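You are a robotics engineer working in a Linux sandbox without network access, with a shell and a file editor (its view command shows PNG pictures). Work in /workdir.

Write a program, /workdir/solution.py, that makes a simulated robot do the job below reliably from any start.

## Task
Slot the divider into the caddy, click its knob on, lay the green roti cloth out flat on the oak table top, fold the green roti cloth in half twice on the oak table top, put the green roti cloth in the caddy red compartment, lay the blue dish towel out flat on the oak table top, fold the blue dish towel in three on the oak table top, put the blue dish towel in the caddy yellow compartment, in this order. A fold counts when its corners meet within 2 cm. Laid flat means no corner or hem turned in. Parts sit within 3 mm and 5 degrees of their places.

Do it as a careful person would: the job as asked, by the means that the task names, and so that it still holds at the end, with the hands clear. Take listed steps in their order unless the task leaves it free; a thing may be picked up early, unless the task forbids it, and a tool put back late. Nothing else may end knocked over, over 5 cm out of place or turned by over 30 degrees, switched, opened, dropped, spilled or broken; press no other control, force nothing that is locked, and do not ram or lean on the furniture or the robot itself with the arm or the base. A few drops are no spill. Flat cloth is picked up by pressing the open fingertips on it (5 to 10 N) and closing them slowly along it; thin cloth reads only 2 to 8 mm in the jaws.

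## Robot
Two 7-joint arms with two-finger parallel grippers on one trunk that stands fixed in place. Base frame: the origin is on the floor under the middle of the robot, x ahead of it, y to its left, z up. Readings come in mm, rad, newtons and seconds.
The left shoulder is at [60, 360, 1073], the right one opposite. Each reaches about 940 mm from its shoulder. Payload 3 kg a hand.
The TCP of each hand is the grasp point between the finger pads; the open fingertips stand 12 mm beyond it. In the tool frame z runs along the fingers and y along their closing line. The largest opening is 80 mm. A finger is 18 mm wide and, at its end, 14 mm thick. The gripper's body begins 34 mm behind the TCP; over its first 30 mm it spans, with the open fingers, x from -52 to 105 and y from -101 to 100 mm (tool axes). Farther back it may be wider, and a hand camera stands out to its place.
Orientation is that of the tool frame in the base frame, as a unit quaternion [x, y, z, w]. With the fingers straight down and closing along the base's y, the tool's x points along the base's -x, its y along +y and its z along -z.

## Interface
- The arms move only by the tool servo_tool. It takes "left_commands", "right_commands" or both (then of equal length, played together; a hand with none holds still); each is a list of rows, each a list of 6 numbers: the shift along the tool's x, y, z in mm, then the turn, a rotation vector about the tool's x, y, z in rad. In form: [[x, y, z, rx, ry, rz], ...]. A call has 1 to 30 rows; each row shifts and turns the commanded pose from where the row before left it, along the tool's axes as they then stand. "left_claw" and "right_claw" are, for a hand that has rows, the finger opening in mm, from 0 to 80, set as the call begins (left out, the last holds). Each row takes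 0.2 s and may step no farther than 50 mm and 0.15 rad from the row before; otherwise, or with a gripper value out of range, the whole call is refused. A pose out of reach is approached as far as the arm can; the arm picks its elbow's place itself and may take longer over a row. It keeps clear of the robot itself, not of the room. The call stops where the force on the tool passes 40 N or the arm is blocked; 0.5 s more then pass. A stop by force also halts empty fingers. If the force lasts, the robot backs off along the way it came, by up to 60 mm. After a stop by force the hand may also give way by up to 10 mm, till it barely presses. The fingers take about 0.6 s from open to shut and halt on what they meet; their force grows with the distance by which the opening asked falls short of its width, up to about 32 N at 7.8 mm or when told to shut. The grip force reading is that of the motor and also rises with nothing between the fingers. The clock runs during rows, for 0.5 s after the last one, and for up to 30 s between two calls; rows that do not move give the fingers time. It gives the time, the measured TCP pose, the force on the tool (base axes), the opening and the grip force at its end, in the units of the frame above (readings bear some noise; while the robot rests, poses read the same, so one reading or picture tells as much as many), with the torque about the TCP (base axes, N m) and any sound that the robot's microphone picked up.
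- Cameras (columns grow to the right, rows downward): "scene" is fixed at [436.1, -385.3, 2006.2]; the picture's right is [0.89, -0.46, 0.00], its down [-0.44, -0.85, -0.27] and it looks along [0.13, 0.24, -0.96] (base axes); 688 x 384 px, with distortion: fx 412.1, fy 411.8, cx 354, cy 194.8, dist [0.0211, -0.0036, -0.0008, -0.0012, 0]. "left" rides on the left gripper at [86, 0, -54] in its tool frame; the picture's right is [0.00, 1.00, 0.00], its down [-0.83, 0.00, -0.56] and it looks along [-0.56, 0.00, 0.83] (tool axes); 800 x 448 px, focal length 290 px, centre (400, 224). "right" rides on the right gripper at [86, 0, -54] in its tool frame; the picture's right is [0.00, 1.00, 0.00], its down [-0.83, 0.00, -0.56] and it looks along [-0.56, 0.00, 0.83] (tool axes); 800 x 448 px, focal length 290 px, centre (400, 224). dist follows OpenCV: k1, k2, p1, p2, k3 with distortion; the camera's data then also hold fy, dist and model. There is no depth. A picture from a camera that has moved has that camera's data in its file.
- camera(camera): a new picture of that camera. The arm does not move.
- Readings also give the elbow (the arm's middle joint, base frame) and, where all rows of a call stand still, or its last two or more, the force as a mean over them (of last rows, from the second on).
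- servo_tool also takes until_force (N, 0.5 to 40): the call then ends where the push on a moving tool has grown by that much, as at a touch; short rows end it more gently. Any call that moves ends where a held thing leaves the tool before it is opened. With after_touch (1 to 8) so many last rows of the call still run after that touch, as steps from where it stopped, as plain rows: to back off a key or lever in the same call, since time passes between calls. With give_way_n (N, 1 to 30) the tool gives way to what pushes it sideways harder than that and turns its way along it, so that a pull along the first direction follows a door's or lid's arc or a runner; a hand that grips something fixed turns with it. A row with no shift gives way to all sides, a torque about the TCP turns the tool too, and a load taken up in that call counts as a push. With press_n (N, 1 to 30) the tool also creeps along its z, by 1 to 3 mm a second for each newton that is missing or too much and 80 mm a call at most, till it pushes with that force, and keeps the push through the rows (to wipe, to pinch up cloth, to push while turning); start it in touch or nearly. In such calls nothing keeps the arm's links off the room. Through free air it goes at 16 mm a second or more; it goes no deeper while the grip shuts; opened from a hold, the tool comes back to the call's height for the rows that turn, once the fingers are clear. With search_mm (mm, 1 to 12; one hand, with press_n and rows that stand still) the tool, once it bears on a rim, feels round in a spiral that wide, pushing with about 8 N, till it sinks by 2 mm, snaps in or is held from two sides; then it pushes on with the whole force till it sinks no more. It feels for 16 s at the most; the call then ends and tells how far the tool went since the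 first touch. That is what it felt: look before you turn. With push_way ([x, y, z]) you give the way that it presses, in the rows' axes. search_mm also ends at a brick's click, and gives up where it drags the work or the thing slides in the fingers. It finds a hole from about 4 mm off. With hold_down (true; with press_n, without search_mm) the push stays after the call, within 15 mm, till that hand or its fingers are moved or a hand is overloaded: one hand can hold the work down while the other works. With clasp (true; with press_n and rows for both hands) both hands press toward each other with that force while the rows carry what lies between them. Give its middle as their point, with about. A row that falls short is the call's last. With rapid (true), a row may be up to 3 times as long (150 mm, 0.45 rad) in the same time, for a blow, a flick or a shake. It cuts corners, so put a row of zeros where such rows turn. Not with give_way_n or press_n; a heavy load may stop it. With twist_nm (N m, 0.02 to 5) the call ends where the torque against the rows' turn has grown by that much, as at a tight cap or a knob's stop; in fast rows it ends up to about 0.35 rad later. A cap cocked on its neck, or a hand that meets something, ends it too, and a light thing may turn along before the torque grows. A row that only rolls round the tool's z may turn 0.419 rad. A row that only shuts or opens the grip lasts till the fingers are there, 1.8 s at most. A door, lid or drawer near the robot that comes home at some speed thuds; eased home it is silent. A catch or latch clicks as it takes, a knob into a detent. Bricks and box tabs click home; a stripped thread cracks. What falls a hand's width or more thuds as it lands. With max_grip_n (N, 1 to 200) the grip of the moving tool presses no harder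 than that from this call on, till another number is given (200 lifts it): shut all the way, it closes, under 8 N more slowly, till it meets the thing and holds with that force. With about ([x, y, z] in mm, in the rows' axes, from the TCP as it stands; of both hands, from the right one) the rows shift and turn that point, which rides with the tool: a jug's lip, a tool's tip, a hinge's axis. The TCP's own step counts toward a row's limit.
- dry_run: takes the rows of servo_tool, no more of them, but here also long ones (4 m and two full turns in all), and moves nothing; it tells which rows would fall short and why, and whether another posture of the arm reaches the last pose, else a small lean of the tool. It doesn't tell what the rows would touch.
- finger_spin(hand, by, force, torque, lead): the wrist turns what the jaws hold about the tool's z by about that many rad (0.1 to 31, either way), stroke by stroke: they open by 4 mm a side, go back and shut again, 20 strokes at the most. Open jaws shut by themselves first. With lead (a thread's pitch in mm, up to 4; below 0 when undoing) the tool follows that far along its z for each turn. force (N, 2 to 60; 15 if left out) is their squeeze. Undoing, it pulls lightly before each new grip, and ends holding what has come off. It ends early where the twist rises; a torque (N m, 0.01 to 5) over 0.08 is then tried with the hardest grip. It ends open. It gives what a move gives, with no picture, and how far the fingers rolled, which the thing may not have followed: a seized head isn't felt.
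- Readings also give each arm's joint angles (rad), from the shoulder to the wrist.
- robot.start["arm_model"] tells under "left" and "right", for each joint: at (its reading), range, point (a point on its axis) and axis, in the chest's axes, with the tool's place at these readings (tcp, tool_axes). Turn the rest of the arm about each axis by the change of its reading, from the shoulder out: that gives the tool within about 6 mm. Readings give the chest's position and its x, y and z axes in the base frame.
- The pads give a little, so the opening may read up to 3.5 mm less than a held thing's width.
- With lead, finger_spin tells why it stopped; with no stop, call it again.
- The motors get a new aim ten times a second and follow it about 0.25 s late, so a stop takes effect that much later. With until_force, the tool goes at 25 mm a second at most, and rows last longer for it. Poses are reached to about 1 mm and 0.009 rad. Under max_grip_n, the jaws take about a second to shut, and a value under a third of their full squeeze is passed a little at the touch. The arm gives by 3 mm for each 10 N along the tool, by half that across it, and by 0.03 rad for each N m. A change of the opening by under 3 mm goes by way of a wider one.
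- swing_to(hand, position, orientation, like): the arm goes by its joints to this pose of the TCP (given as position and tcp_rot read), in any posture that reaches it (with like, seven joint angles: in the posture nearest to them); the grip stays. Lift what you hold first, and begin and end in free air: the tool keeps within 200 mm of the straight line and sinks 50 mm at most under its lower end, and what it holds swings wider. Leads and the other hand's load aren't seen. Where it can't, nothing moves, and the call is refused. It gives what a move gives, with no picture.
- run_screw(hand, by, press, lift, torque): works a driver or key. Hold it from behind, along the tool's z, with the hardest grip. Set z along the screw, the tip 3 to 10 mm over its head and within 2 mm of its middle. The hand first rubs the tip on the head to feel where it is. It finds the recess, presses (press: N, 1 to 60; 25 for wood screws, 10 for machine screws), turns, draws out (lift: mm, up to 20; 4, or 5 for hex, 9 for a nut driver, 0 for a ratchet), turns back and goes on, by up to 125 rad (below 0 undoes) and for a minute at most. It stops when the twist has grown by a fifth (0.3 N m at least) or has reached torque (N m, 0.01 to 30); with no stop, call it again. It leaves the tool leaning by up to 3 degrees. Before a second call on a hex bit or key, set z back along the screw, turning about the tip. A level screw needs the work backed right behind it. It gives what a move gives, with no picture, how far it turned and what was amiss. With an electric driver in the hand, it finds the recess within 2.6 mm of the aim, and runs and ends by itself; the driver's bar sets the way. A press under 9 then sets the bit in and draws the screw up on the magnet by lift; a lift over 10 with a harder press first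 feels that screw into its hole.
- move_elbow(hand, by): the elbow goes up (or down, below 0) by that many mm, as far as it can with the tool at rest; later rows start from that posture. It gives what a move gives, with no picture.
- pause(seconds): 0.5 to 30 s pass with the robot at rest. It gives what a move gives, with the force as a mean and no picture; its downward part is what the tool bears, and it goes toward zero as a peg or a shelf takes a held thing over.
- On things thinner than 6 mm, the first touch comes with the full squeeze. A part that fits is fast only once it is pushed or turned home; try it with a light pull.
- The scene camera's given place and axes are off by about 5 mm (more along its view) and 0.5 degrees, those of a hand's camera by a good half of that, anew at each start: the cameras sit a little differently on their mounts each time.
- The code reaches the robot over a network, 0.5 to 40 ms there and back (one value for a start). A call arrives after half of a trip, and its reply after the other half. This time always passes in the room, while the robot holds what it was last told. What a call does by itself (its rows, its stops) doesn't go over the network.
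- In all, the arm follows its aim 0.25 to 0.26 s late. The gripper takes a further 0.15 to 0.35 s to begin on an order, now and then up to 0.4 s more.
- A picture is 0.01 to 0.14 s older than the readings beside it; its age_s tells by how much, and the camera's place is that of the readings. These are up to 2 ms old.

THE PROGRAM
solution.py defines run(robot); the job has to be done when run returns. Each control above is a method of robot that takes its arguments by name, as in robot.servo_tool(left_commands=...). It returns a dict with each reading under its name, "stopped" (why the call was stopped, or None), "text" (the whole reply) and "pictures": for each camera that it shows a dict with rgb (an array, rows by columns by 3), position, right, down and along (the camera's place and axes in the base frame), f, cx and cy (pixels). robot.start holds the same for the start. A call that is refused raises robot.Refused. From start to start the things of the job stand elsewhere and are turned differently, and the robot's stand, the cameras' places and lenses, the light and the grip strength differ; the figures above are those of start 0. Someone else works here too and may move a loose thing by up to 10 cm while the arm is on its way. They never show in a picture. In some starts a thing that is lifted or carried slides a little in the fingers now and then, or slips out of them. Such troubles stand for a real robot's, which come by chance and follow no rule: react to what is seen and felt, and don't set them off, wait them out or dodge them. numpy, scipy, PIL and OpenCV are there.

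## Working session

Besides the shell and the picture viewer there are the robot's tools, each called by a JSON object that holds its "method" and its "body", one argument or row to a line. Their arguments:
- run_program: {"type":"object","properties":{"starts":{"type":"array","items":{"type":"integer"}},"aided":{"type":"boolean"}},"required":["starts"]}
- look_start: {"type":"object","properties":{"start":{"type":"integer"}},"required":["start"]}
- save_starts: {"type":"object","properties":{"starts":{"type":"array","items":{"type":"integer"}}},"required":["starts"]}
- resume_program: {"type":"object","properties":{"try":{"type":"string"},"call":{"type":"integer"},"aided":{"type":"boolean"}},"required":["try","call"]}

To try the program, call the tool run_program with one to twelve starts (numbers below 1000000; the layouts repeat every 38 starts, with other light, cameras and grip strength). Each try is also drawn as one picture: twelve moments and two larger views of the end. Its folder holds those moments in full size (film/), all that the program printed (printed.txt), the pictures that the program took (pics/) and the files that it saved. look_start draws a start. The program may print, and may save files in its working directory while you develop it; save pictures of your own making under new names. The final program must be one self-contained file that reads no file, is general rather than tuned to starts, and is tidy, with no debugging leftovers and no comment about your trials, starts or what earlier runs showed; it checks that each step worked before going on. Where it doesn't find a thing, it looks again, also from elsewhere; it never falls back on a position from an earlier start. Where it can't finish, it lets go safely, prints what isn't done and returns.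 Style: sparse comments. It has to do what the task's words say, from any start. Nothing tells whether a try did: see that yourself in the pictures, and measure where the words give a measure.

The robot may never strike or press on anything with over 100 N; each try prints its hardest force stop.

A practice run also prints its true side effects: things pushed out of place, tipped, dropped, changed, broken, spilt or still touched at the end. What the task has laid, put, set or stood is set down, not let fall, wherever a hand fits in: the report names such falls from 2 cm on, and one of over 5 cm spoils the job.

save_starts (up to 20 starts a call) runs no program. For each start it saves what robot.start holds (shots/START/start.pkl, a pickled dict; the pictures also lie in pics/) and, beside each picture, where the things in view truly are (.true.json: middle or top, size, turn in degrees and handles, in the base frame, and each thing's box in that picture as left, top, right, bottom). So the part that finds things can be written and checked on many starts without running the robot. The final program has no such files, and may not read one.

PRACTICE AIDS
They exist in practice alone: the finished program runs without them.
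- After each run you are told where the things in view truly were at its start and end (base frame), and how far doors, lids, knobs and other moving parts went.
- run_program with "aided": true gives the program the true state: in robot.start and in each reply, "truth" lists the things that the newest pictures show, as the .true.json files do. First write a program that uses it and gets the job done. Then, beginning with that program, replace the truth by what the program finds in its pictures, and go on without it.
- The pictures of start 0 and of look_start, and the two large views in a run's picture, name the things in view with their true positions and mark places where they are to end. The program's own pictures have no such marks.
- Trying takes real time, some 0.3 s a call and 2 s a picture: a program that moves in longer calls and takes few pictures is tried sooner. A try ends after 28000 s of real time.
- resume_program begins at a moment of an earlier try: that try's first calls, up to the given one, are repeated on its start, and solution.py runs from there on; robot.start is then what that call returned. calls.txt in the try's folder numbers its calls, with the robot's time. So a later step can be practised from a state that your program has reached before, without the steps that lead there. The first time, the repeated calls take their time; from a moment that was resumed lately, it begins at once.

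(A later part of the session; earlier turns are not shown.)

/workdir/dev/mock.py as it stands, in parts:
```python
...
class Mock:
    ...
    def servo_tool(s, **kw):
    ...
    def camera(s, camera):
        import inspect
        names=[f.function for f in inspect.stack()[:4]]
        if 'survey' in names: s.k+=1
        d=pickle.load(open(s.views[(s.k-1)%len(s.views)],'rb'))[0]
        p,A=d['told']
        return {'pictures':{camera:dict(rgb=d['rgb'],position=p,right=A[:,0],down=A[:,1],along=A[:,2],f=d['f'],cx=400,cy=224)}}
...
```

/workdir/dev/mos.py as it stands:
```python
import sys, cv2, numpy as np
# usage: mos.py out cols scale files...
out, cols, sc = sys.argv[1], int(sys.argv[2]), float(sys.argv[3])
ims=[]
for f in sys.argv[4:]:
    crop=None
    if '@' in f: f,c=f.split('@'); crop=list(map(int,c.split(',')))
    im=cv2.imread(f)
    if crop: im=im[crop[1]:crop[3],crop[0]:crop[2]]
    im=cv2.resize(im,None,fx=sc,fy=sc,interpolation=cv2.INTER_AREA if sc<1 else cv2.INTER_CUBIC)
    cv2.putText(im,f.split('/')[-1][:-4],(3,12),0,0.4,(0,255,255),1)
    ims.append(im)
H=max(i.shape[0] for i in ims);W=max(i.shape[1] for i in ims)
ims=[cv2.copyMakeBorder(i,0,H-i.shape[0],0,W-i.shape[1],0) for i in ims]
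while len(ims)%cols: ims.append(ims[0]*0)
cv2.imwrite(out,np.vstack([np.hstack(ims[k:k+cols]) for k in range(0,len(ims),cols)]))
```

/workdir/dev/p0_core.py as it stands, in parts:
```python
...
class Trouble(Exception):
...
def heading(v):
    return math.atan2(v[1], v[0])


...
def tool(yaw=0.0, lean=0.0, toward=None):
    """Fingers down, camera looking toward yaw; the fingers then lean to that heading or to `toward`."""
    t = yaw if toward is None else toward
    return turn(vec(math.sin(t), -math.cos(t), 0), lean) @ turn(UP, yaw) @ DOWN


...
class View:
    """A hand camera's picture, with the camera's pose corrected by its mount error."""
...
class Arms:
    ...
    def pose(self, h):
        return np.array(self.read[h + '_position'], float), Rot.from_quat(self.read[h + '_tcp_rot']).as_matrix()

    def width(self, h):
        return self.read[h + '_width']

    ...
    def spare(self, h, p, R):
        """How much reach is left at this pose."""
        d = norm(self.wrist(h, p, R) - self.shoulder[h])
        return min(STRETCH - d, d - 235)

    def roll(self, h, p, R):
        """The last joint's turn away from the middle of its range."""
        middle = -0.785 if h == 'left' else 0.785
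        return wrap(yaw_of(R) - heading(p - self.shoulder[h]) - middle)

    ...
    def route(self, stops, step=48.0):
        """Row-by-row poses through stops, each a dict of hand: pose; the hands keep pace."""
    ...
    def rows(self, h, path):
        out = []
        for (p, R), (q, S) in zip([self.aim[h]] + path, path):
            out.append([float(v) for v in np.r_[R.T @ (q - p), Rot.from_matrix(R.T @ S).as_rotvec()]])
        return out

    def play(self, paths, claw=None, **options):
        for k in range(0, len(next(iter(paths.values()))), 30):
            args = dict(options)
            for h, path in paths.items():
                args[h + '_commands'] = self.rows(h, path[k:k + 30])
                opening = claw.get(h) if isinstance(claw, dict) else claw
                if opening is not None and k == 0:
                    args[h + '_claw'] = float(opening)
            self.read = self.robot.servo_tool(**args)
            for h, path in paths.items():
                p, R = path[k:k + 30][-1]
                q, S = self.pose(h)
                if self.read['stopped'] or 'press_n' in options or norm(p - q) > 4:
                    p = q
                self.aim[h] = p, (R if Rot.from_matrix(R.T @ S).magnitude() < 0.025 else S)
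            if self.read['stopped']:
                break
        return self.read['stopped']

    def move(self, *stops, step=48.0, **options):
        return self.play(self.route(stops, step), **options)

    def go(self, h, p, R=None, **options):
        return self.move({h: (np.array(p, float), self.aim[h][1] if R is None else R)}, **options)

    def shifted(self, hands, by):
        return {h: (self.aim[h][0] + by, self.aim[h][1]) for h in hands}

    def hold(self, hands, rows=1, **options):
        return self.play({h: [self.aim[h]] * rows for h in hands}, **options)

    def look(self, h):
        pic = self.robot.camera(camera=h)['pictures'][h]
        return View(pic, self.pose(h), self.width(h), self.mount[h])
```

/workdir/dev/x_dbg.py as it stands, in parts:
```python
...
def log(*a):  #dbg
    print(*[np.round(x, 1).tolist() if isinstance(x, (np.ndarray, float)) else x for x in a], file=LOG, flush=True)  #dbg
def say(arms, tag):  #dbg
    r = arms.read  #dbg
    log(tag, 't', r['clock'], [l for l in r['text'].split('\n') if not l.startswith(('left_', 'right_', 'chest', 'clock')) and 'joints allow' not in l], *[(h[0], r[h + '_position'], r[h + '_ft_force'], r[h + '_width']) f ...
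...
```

View /workdir/view/a.png

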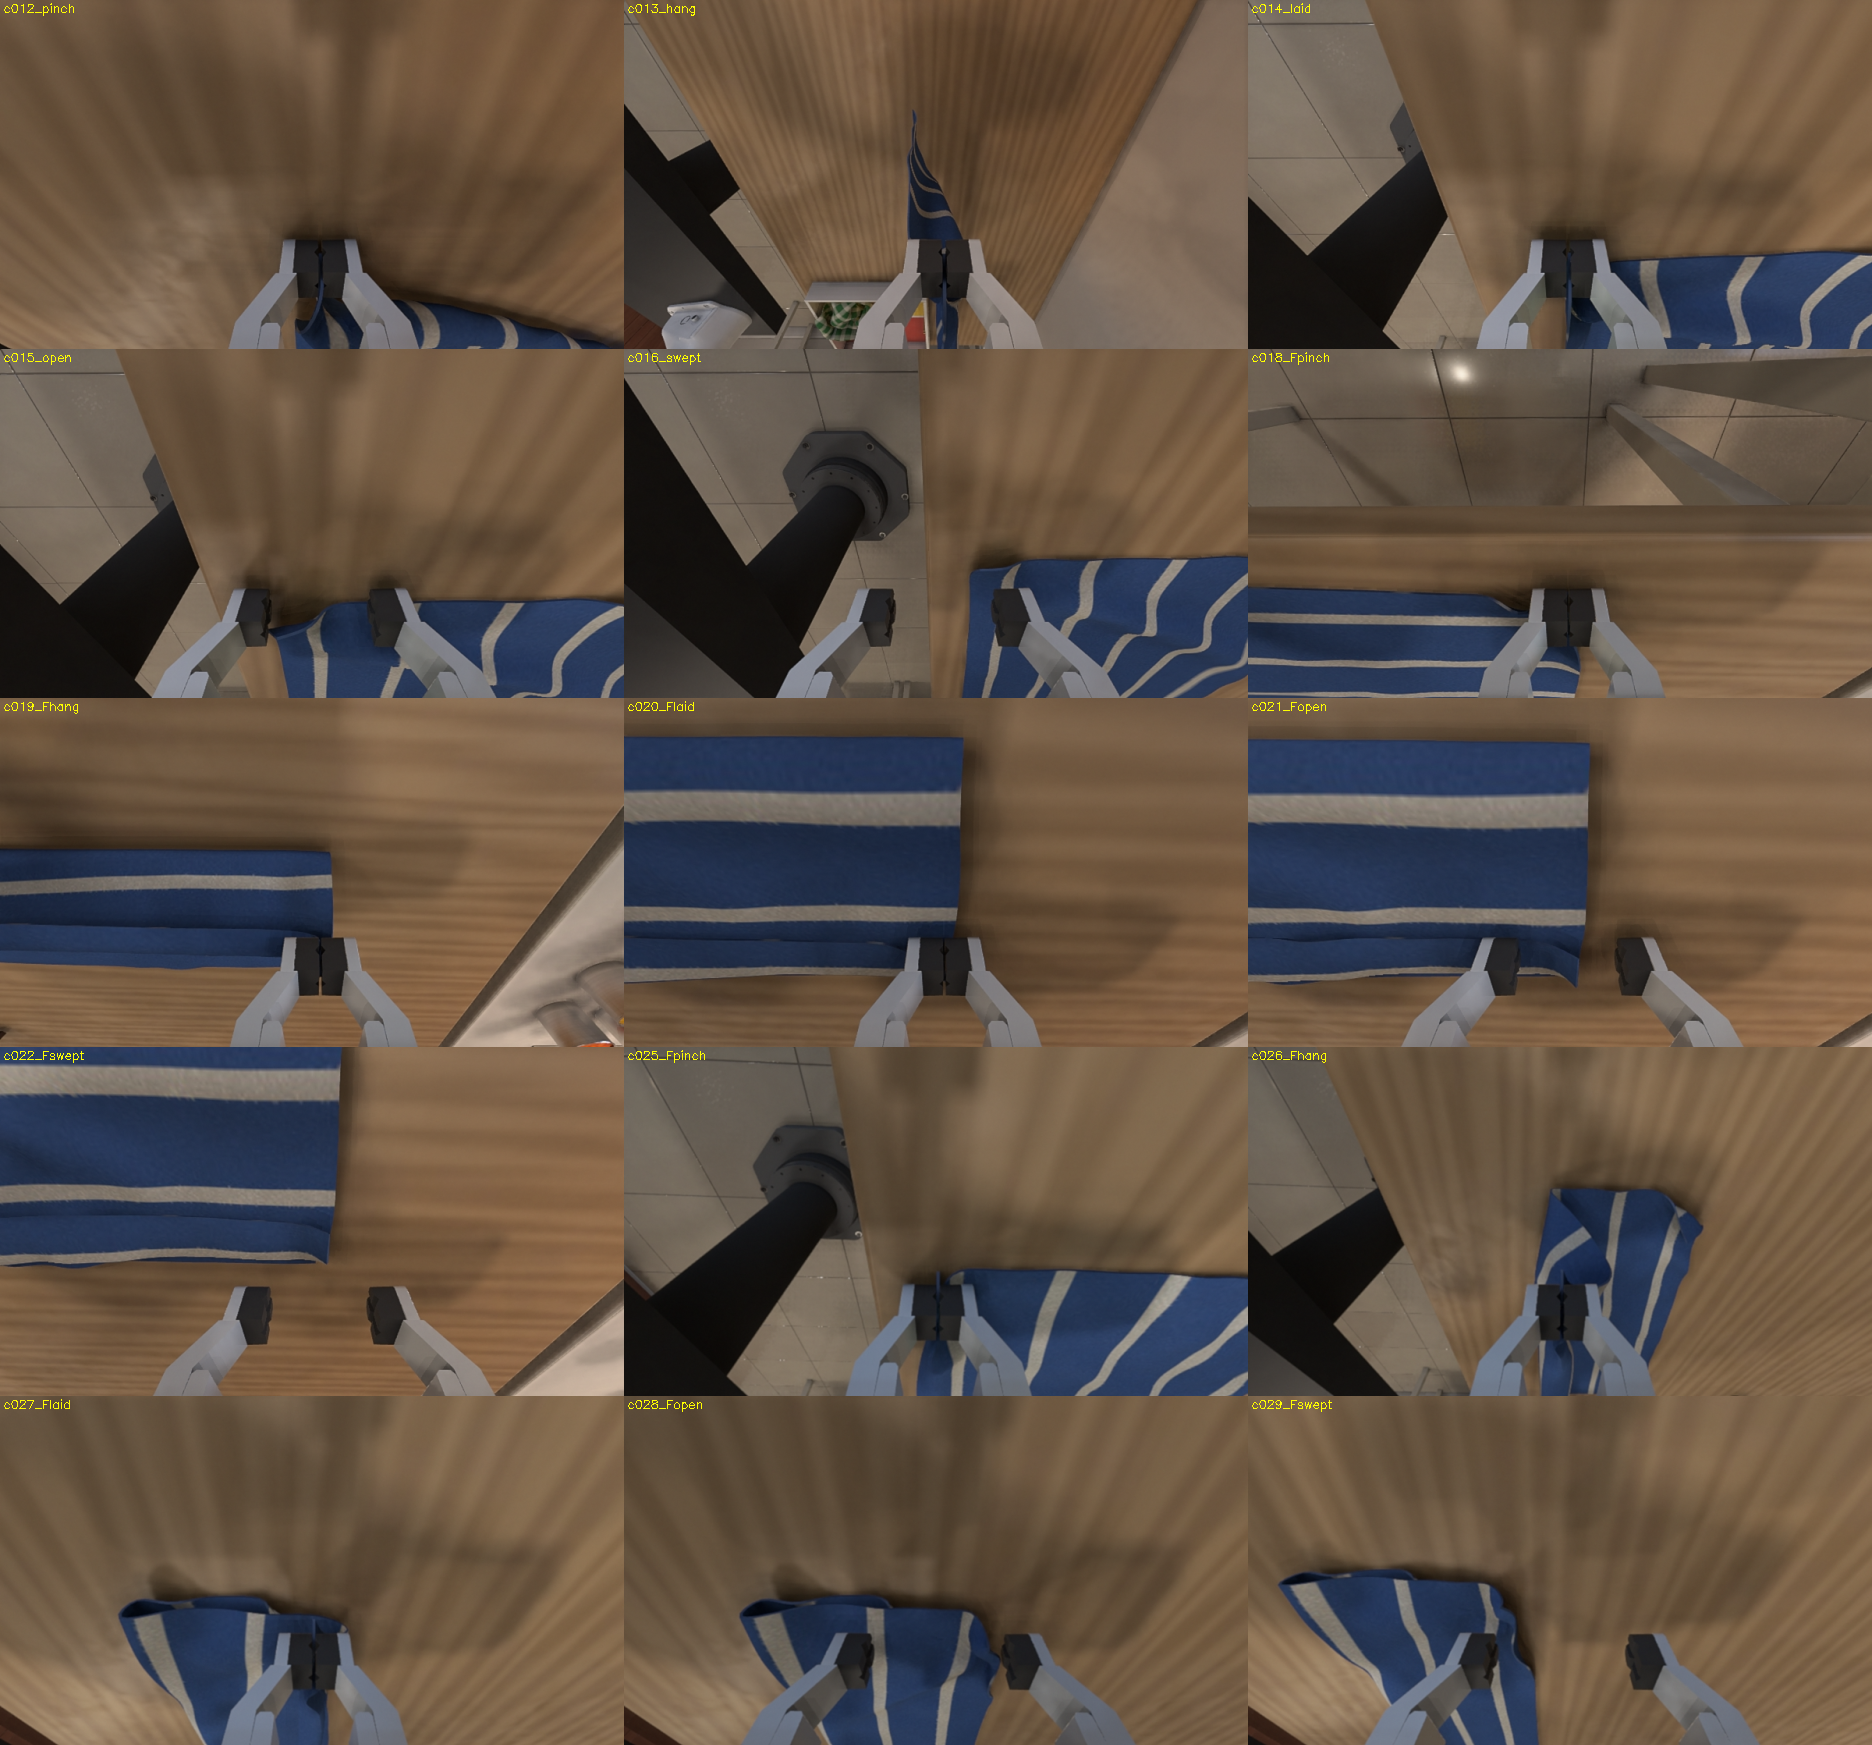

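View /workdir/view/b.png

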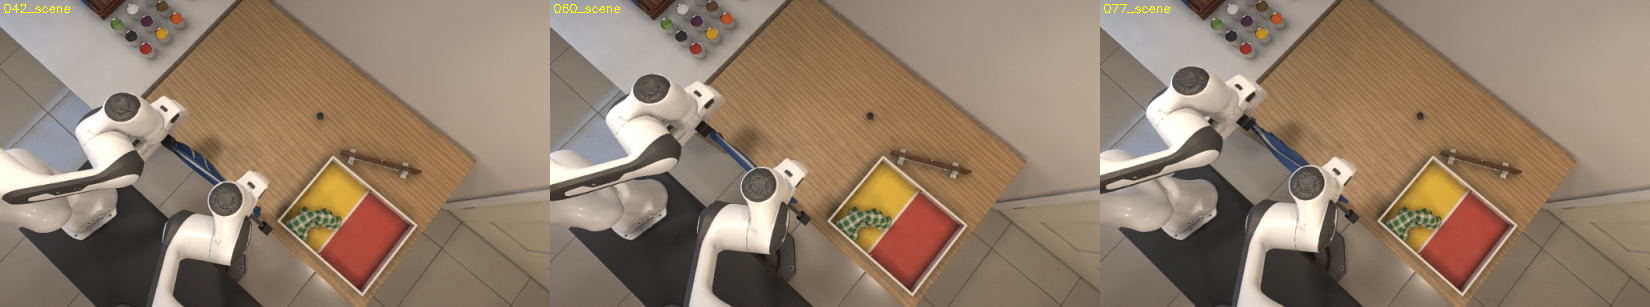

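```bash
cd /workdir && python - <<'E'
p='dev/mos.py'; s=open(p).read()
s=s.replace("    im=cv2.imread(f)\n","    import glob; f=sorted(glob.glob(f))[0]\n    im=cv2.imread(f)\n")
open(p,'w').write(s)
E
d=runs/010_start21; e=runs/010_start36; python dev/mos.py view/b.png 2 1.7 $d/s017*.png@120,350,640,676 $d/s023*.png@120,300,640,626 $e/s024*.png@120,350,640,676 $e/s030*.png@120,300,640,626 runs/010_start3/s021*.png@120,350,640,676 runs/010_start3/s033*.png@120,350,640,676;  grep -h "out of reach\|stopped" runs/010_start*/log.txt | sed 's/.*(row/(row/; s/short by.*//; s/[0-9]\+//g' | cut -c1-120 | sort | uniq -c; cat runs/010_start3/log.txt | tail -4 | cut -c1-250; python - <<'E'
import pickle
s=pickle.load(open('/workdir/shots/0/start.pkl','rb'))
print(s['arm_model']['left'])
print(s['text'][-1500:])
E
```

```text
      2 (row : joint ,  at its end ( is at the shoulder); 
      5 (row : the arm is stretched; 
     11 (row : the arm would meet the other arm; 
      6 down t . ['stops so far: , the hardest at  N', 'stopped in row  (left hand): the force on the tool passed its limit at  
      1 down t . ['stops so far: , the hardest at  N', 'stopped in row  (right hand): the force on the tool passed its limit at 
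      3 pinch t . ['stops so far: , the hardest at  N', 'stopped in row  (left hand): the force on the tool passed its limit at 
     10 stretch t . ["stopped in row  (left hand): the force on the tool changed by as much as was asked; the commanded pose now
      7 stretch t . ["stopped in row  (right hand): the force on the tool changed by as much as was asked; the commanded pose no
      1 stretch t . ['stops so far: , the hardest at  N', "stopped in row  (left hand): the force on the tool changed by as much
      2 stretch t . ['stops so far: , the hardest at  N', "stopped in row  (right hand): the force on the tool changed by as muc
survey green 84153 [294.0, 295.0] [(25, 289), (314, 288), (602, 288), (890, 270)] [(25, 0.06), (314, 0.83), (602, 0.83), (890, 0.48)]
down t 167.6 [] ('l', [426.8, 215.7, 745.8], [-0.1, -0.3, -0.1], 40.0) ('r', [420.8, -50.7, 746.4], [-1.0, -0.6, 0.0], 39.8)
press t 168.5 [] ('l', [426.9, 215.9, 743.5], [-1.1, 0.7, 4.3], 40.0) ('r', [421.5, -50.3, 743.6], [-0.9, -1.7, 6.7], 39.7)
pinch t 171.1 [] ('l', [427.0, 214.9, 743.9], [0.2, -1.6, 5.8], 1.9) ('r', [421.8, -50.2, 743.8], [-1.7, 1.2, 5.5], 0.2)
{'at': [0.13718, 0.1789, 0.08308, 2.01341, -0.01815, 0.94981, 0.22986], 'range': [[-2.86234, 2.86234], [-1.72788, 1.72788], [-2.86234, 2.86234], [0.10472, 3.03687], [-2.86234, 2.86234], [-0.57596, 3.12414], [-3.64774, 2.07694]], 'point': [[60.0, 360.0, 0.0], [60.0, 360.0, 0.0], [115.7, 352.3, 311.0], [194.9, 334.5, 296.3], [546.1, 254.0, 140.0], [546.1, 254.0, 140.0], [631.8, 234.0, 33.0]], 'axis': [[0.0, 0.0, -1.0], [0.1367, 0.9906, 0.0], [-0.1763, 0.0243, -0.984], [0.2171, 0.976, -0.0148], [-0.792, 0.185, 0.5818], [0.2274, 0.9738, 0.0], [-0.0001, 0.0, 1.0]], 'slides': [False, False, False, False, False, False, False], 'tcp': [631.8, 234.0, -67.0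], 'tool_axes': [[-1.0, -0.0005, -0.0001], [-0.0005, 1.0, 0.0], [0.0001, 0.0, -1.0]]}
clock: 0.0
left_position: [631.7, 234.2, 1006.1]
left_tcp_rot: [0.0, 1.0, 0.0, 0.0]
left_ft_force: [-0.1, -0.7, -0.2]
left_moment: [0.02, 0.0, -0.02]
left_width: 79.9
left_grip_force: 0.1
left_joint angles: [0.138, 0.18, 0.084, 2.014, -0.017, 0.949, 0.23]
left_elbow: [194.0, 336.5, 1371.6]
right_position: [446.6, -738.8, 976.4]
right_tcp_rot: [0.0, 1.0, 0.0, 0.0]
right_ft_force: [0.3, -0.1, -0.6]
right_moment: [0.02, -0.03, 0.0]
right_width: 80.0
right_grip_force: 0.0
right_joint angles: [-0.723, 0.098, -0.054, 2.208, 0.007, 0.836, -0.78]
right_elbow: [142.1, -437.6, 1379.0]
chest position: [0.1, 0.1, 1073.1]
chest axes: [[1.0, 0.0004, 0.0], [-0.0004, 1.0, 0.0], [0.0, 0.0, 1.0]]
```

View /workdir/view/b.png

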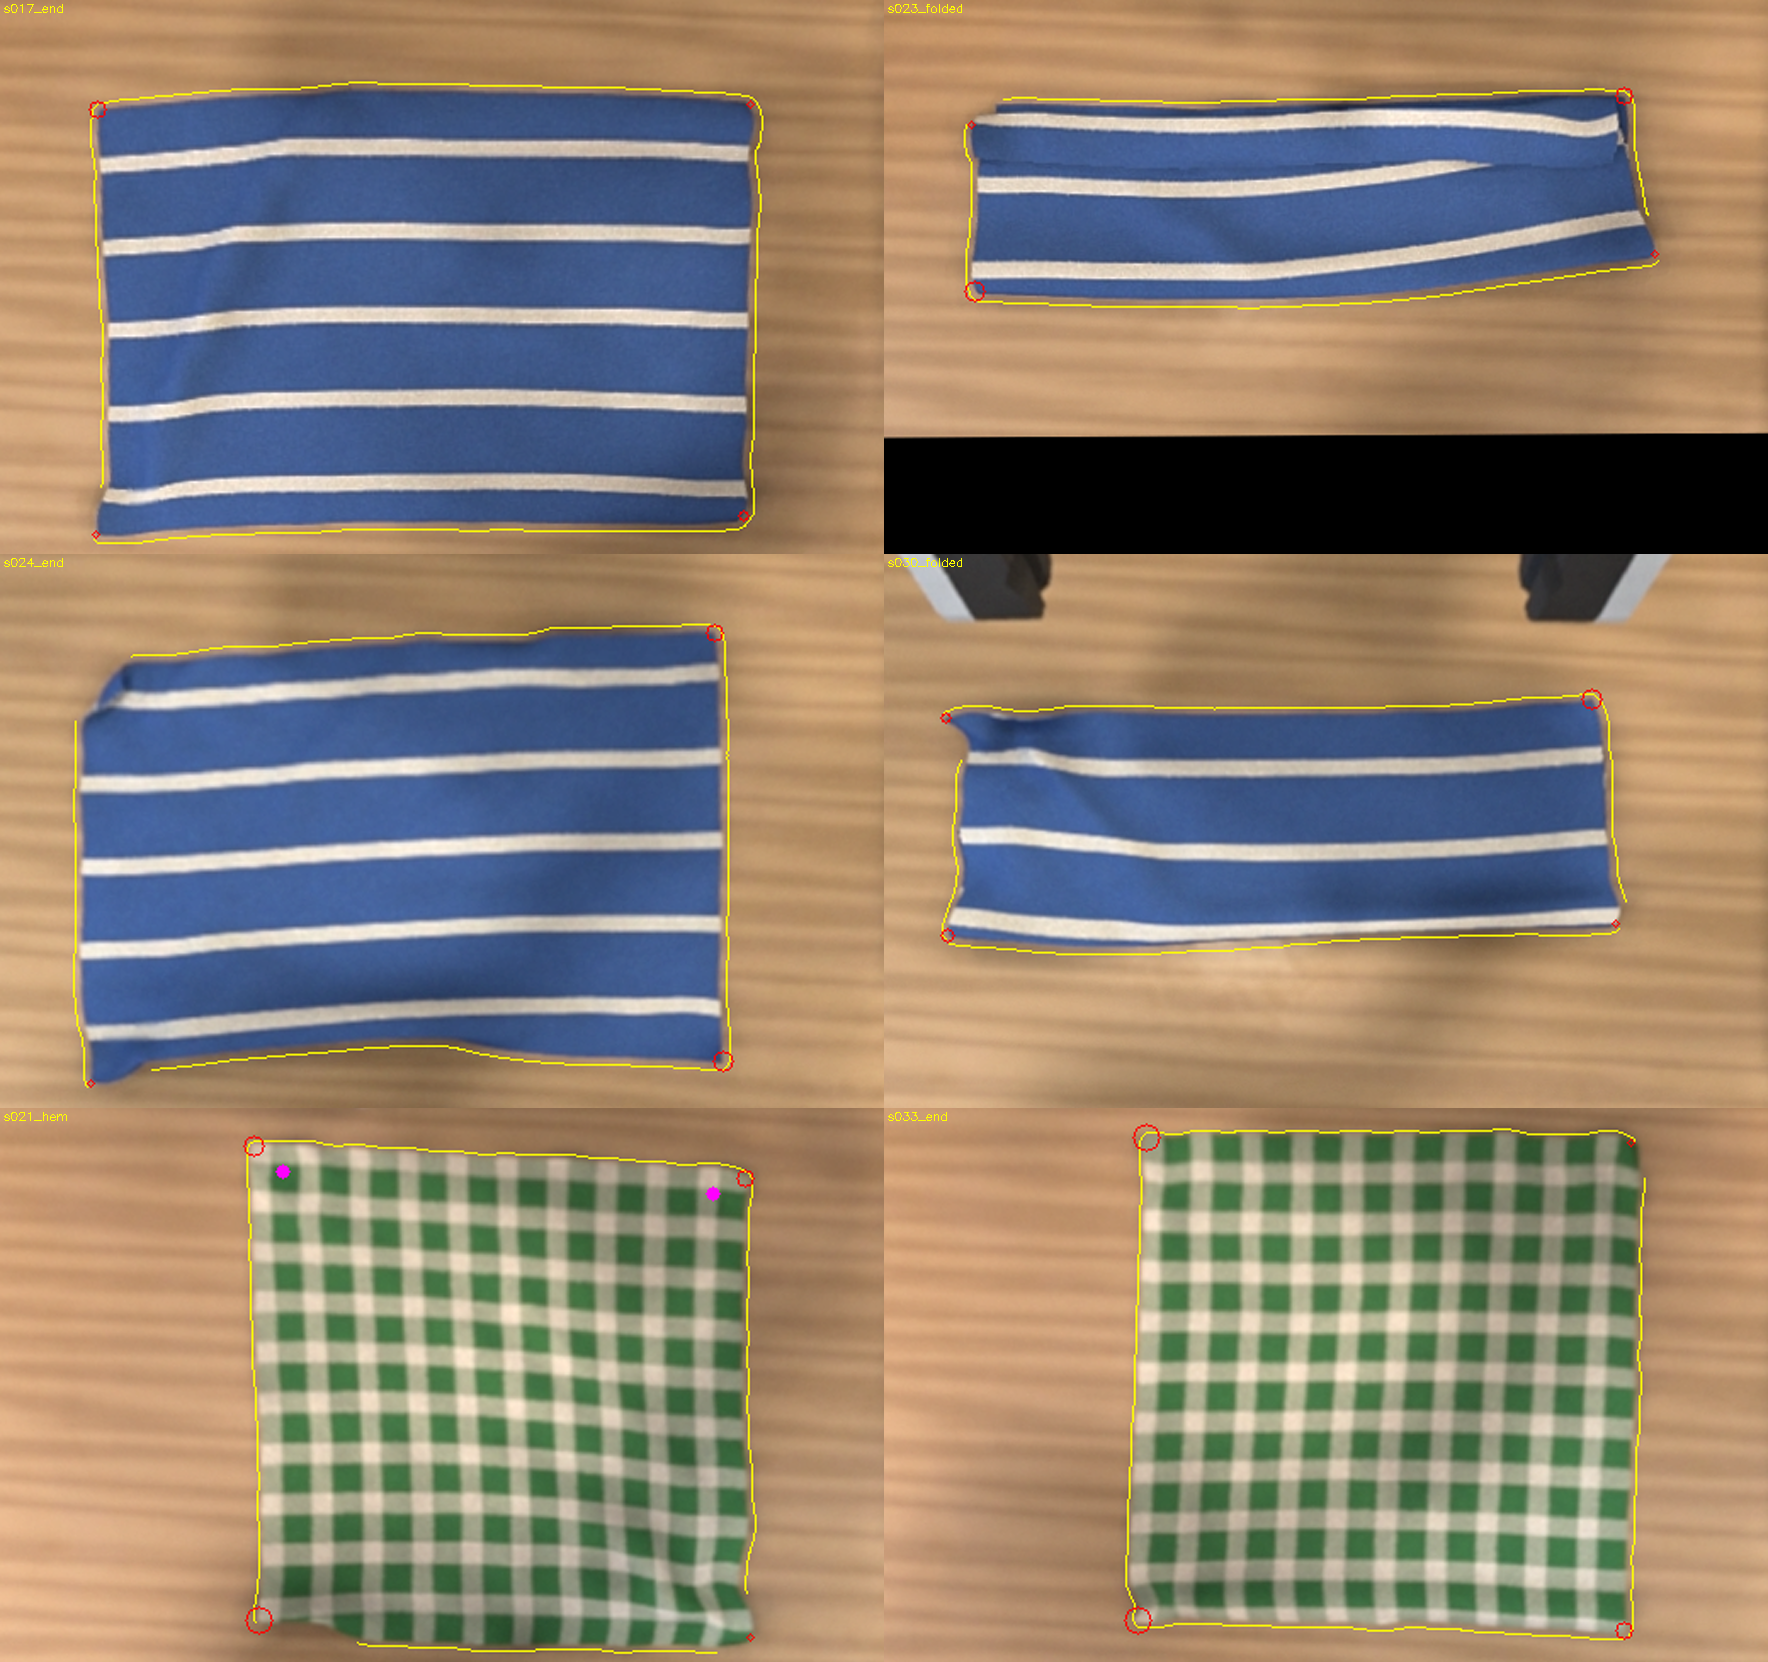

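View /workdir/runs/010_start15/film.png

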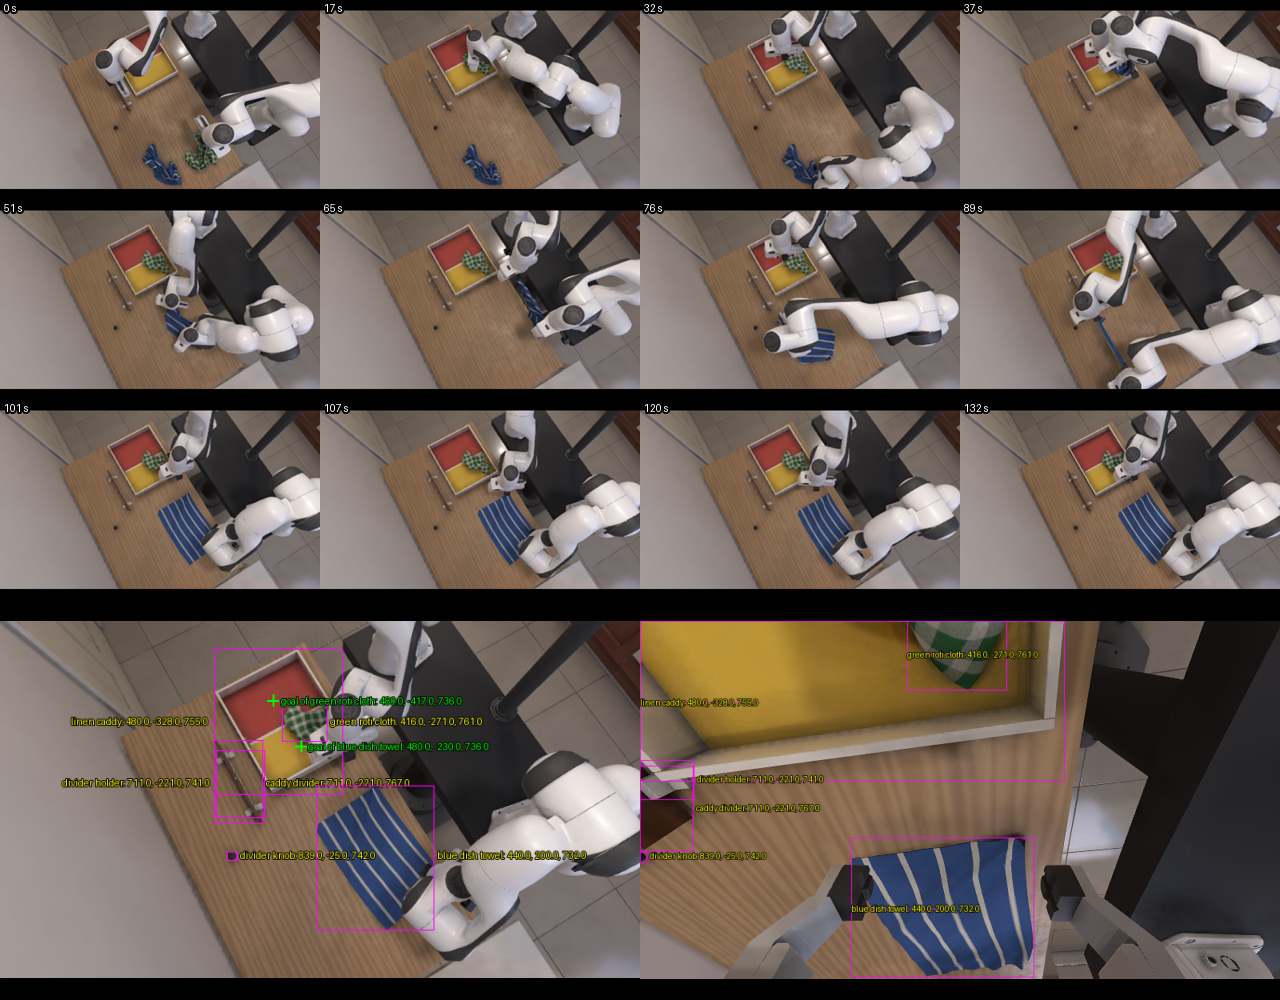

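```bash
cd /workdir
python - <<'E'
p='/workdir/dev/p0_core.py'; s=open(p).read()
i=s.index("    def play(self")
s=s[:i]+'''    def play(self, paths, claw=None, **options):
        """Run the paths; True if they were run to their end."""
        for k in range(0, len(next(iter(paths.values()))), 30):
            args = dict(options)
            for h, path in paths.items():
                args[h + '_commands'] = self.rows(h, path[k:k + 30])
                opening = claw.get(h) if isinstance(claw, dict) else claw
                if opening is not None and k == 0:
                    args[h + '_claw'] = float(opening)
            self.read = self.robot.servo_tool(**args)
            done = not self.read['stopped'] and 'out of reach' not in self.read['text']
            for h, path in paths.items():
                exact = done and 'press_n' not in options
                p, R = path[k:k + 30][-1]
                q, S = self.pose(h)
                self.aim[h] = (p if exact else q), (R if exact or Rot.from_matrix(R.T @ S).magnitude() < 0.025 else S)
            if not done:
                say(self, 'ended')  #dbg
                return False
        return True

    def move(self, *stops, step=48.0, **options):
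        if not self.play(self.route(stops, step), **options):
            raise Trouble(self.read['stopped'] or 'a pose was out of reach')

    def feel(self, stop, newtons, step=10.0):
        """Move toward stop until something pushes back; True if it did."""
        return not self.play(self.route([stop], step), until_force=newtons) and bool(self.read['stopped'])

    def can(self, *stops):
        paths = self.route(stops, 120.0)
        every = -(-len(next(iter(paths.values()))) // 30)
        args = {h + '_commands': self.rows(h, path[::-every][::-1]) for h, path in paths.items()}
        text = self.robot.dry_run(**args)['text']
        if 'fall short' in text: log('dry', text[:300])  #dbg
        return 'fall short' not in text

    def shifted(self, hands, by):
        return {h: (self.aim[h][0] + by, self.aim[h][1]) for h in hands}

    def hold(self, hands, rows=1, **options):
        return self.play({h: [self.aim[h]] * rows for h in hands}, **options)

    def stretched(self, h, p, yaw, most=0.35):
        """The pose at p, leaning outward as far as the reach calls for."""
        for lean in np.arange(0, most + 0.01, 0.05):
            R = tool(yaw, lean, heading(p - self.shoulder[h]))
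            if self.spare(h, p, R) > 6:
                break
        return p, R

    def untwist(self, h, p, R):
        """Swing to a pose in the plain elbow-up posture."""
        like = [-heading(p - self.shoulder[h]), 0.1, 0.0, 2.1, 0.0, 0.95, self.roll(h, p, R) - 0.785]
        self.read = self.robot.swing_to(hand=h, position=p.tolist(), orientation=Rot.from_matrix(R).as_quat().tolist(), like=like)
        self.aim[h] = self.pose(h)
        say(self, 'untwist')  #dbg

    def look(self, h):
        pic = self.robot.camera(camera=h)['pictures'][h]
        return View(pic, self.pose(h), self.width(h), self.mount[h])
'''
open(p,'w').write(s)
E
python - <<'E'
import pickle, numpy as np, math
for s in (0,1,2,3):
    st=pickle.load(open(f'/workdir/shots/{s}/start.pkl','rb'))
    for h in('left','right'):
        m=st['arm_model'][h]; p=np.array(st[h+'_position'])-np.array(st['chest position'])-m['point'][0]
        print(h,st[h+'_joint angles'],round(math.atan2(p[1],p[0]),3),m['range'][6],m['axis'][6])
E
```

```text
left [0.138, 0.18, 0.084, 2.014, -0.017, 0.949, 0.23] -0.217 [-3.64774, 2.07694] [-0.0001, 0.0, 1.0]
right [-0.723, 0.098, -0.054, 2.208, 0.007, 0.836, -0.78] -0.775 [-3.64774, 2.07694] [0.0, 0.0, -1.0]
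left [0.105, -0.297, 0.127, 2.515, 0.047, 0.923, 0.199] -0.235 [-3.64774, 2.07694] [-0.0001, 0.0, 1.0]
right [0.155, -0.126, 0.108, 2.225, 0.016, 1.042, 0.255] 0.267 [-3.64774, 2.07694] [-0.0001, 0.0001, -1.0]
left [0.155, 0.258, 0.096, 1.857, -0.028, 1.026, 0.264] -0.244 [-3.64774, 2.07694] [0.0, 0.0, 1.0]
right [0.007, 0.005, 0.019, 2.087, 0.0, 1.049, 0.028] 0.027 [-3.64774, 2.07694] [-0.0001, 0.0, -1.0]
left [0.258, 0.002, 0.079, 2.143, 0.0, 0.997, 0.337] -0.336 [-3.64774, 2.07694] [0.0, 0.0, 1.0]
right [0.108, 0.143, 0.094, 1.902, -0.016, 1.096, 0.208] 0.197 [-3.64774, 2.07694] [0.0001, 0.0, -1.0]
```

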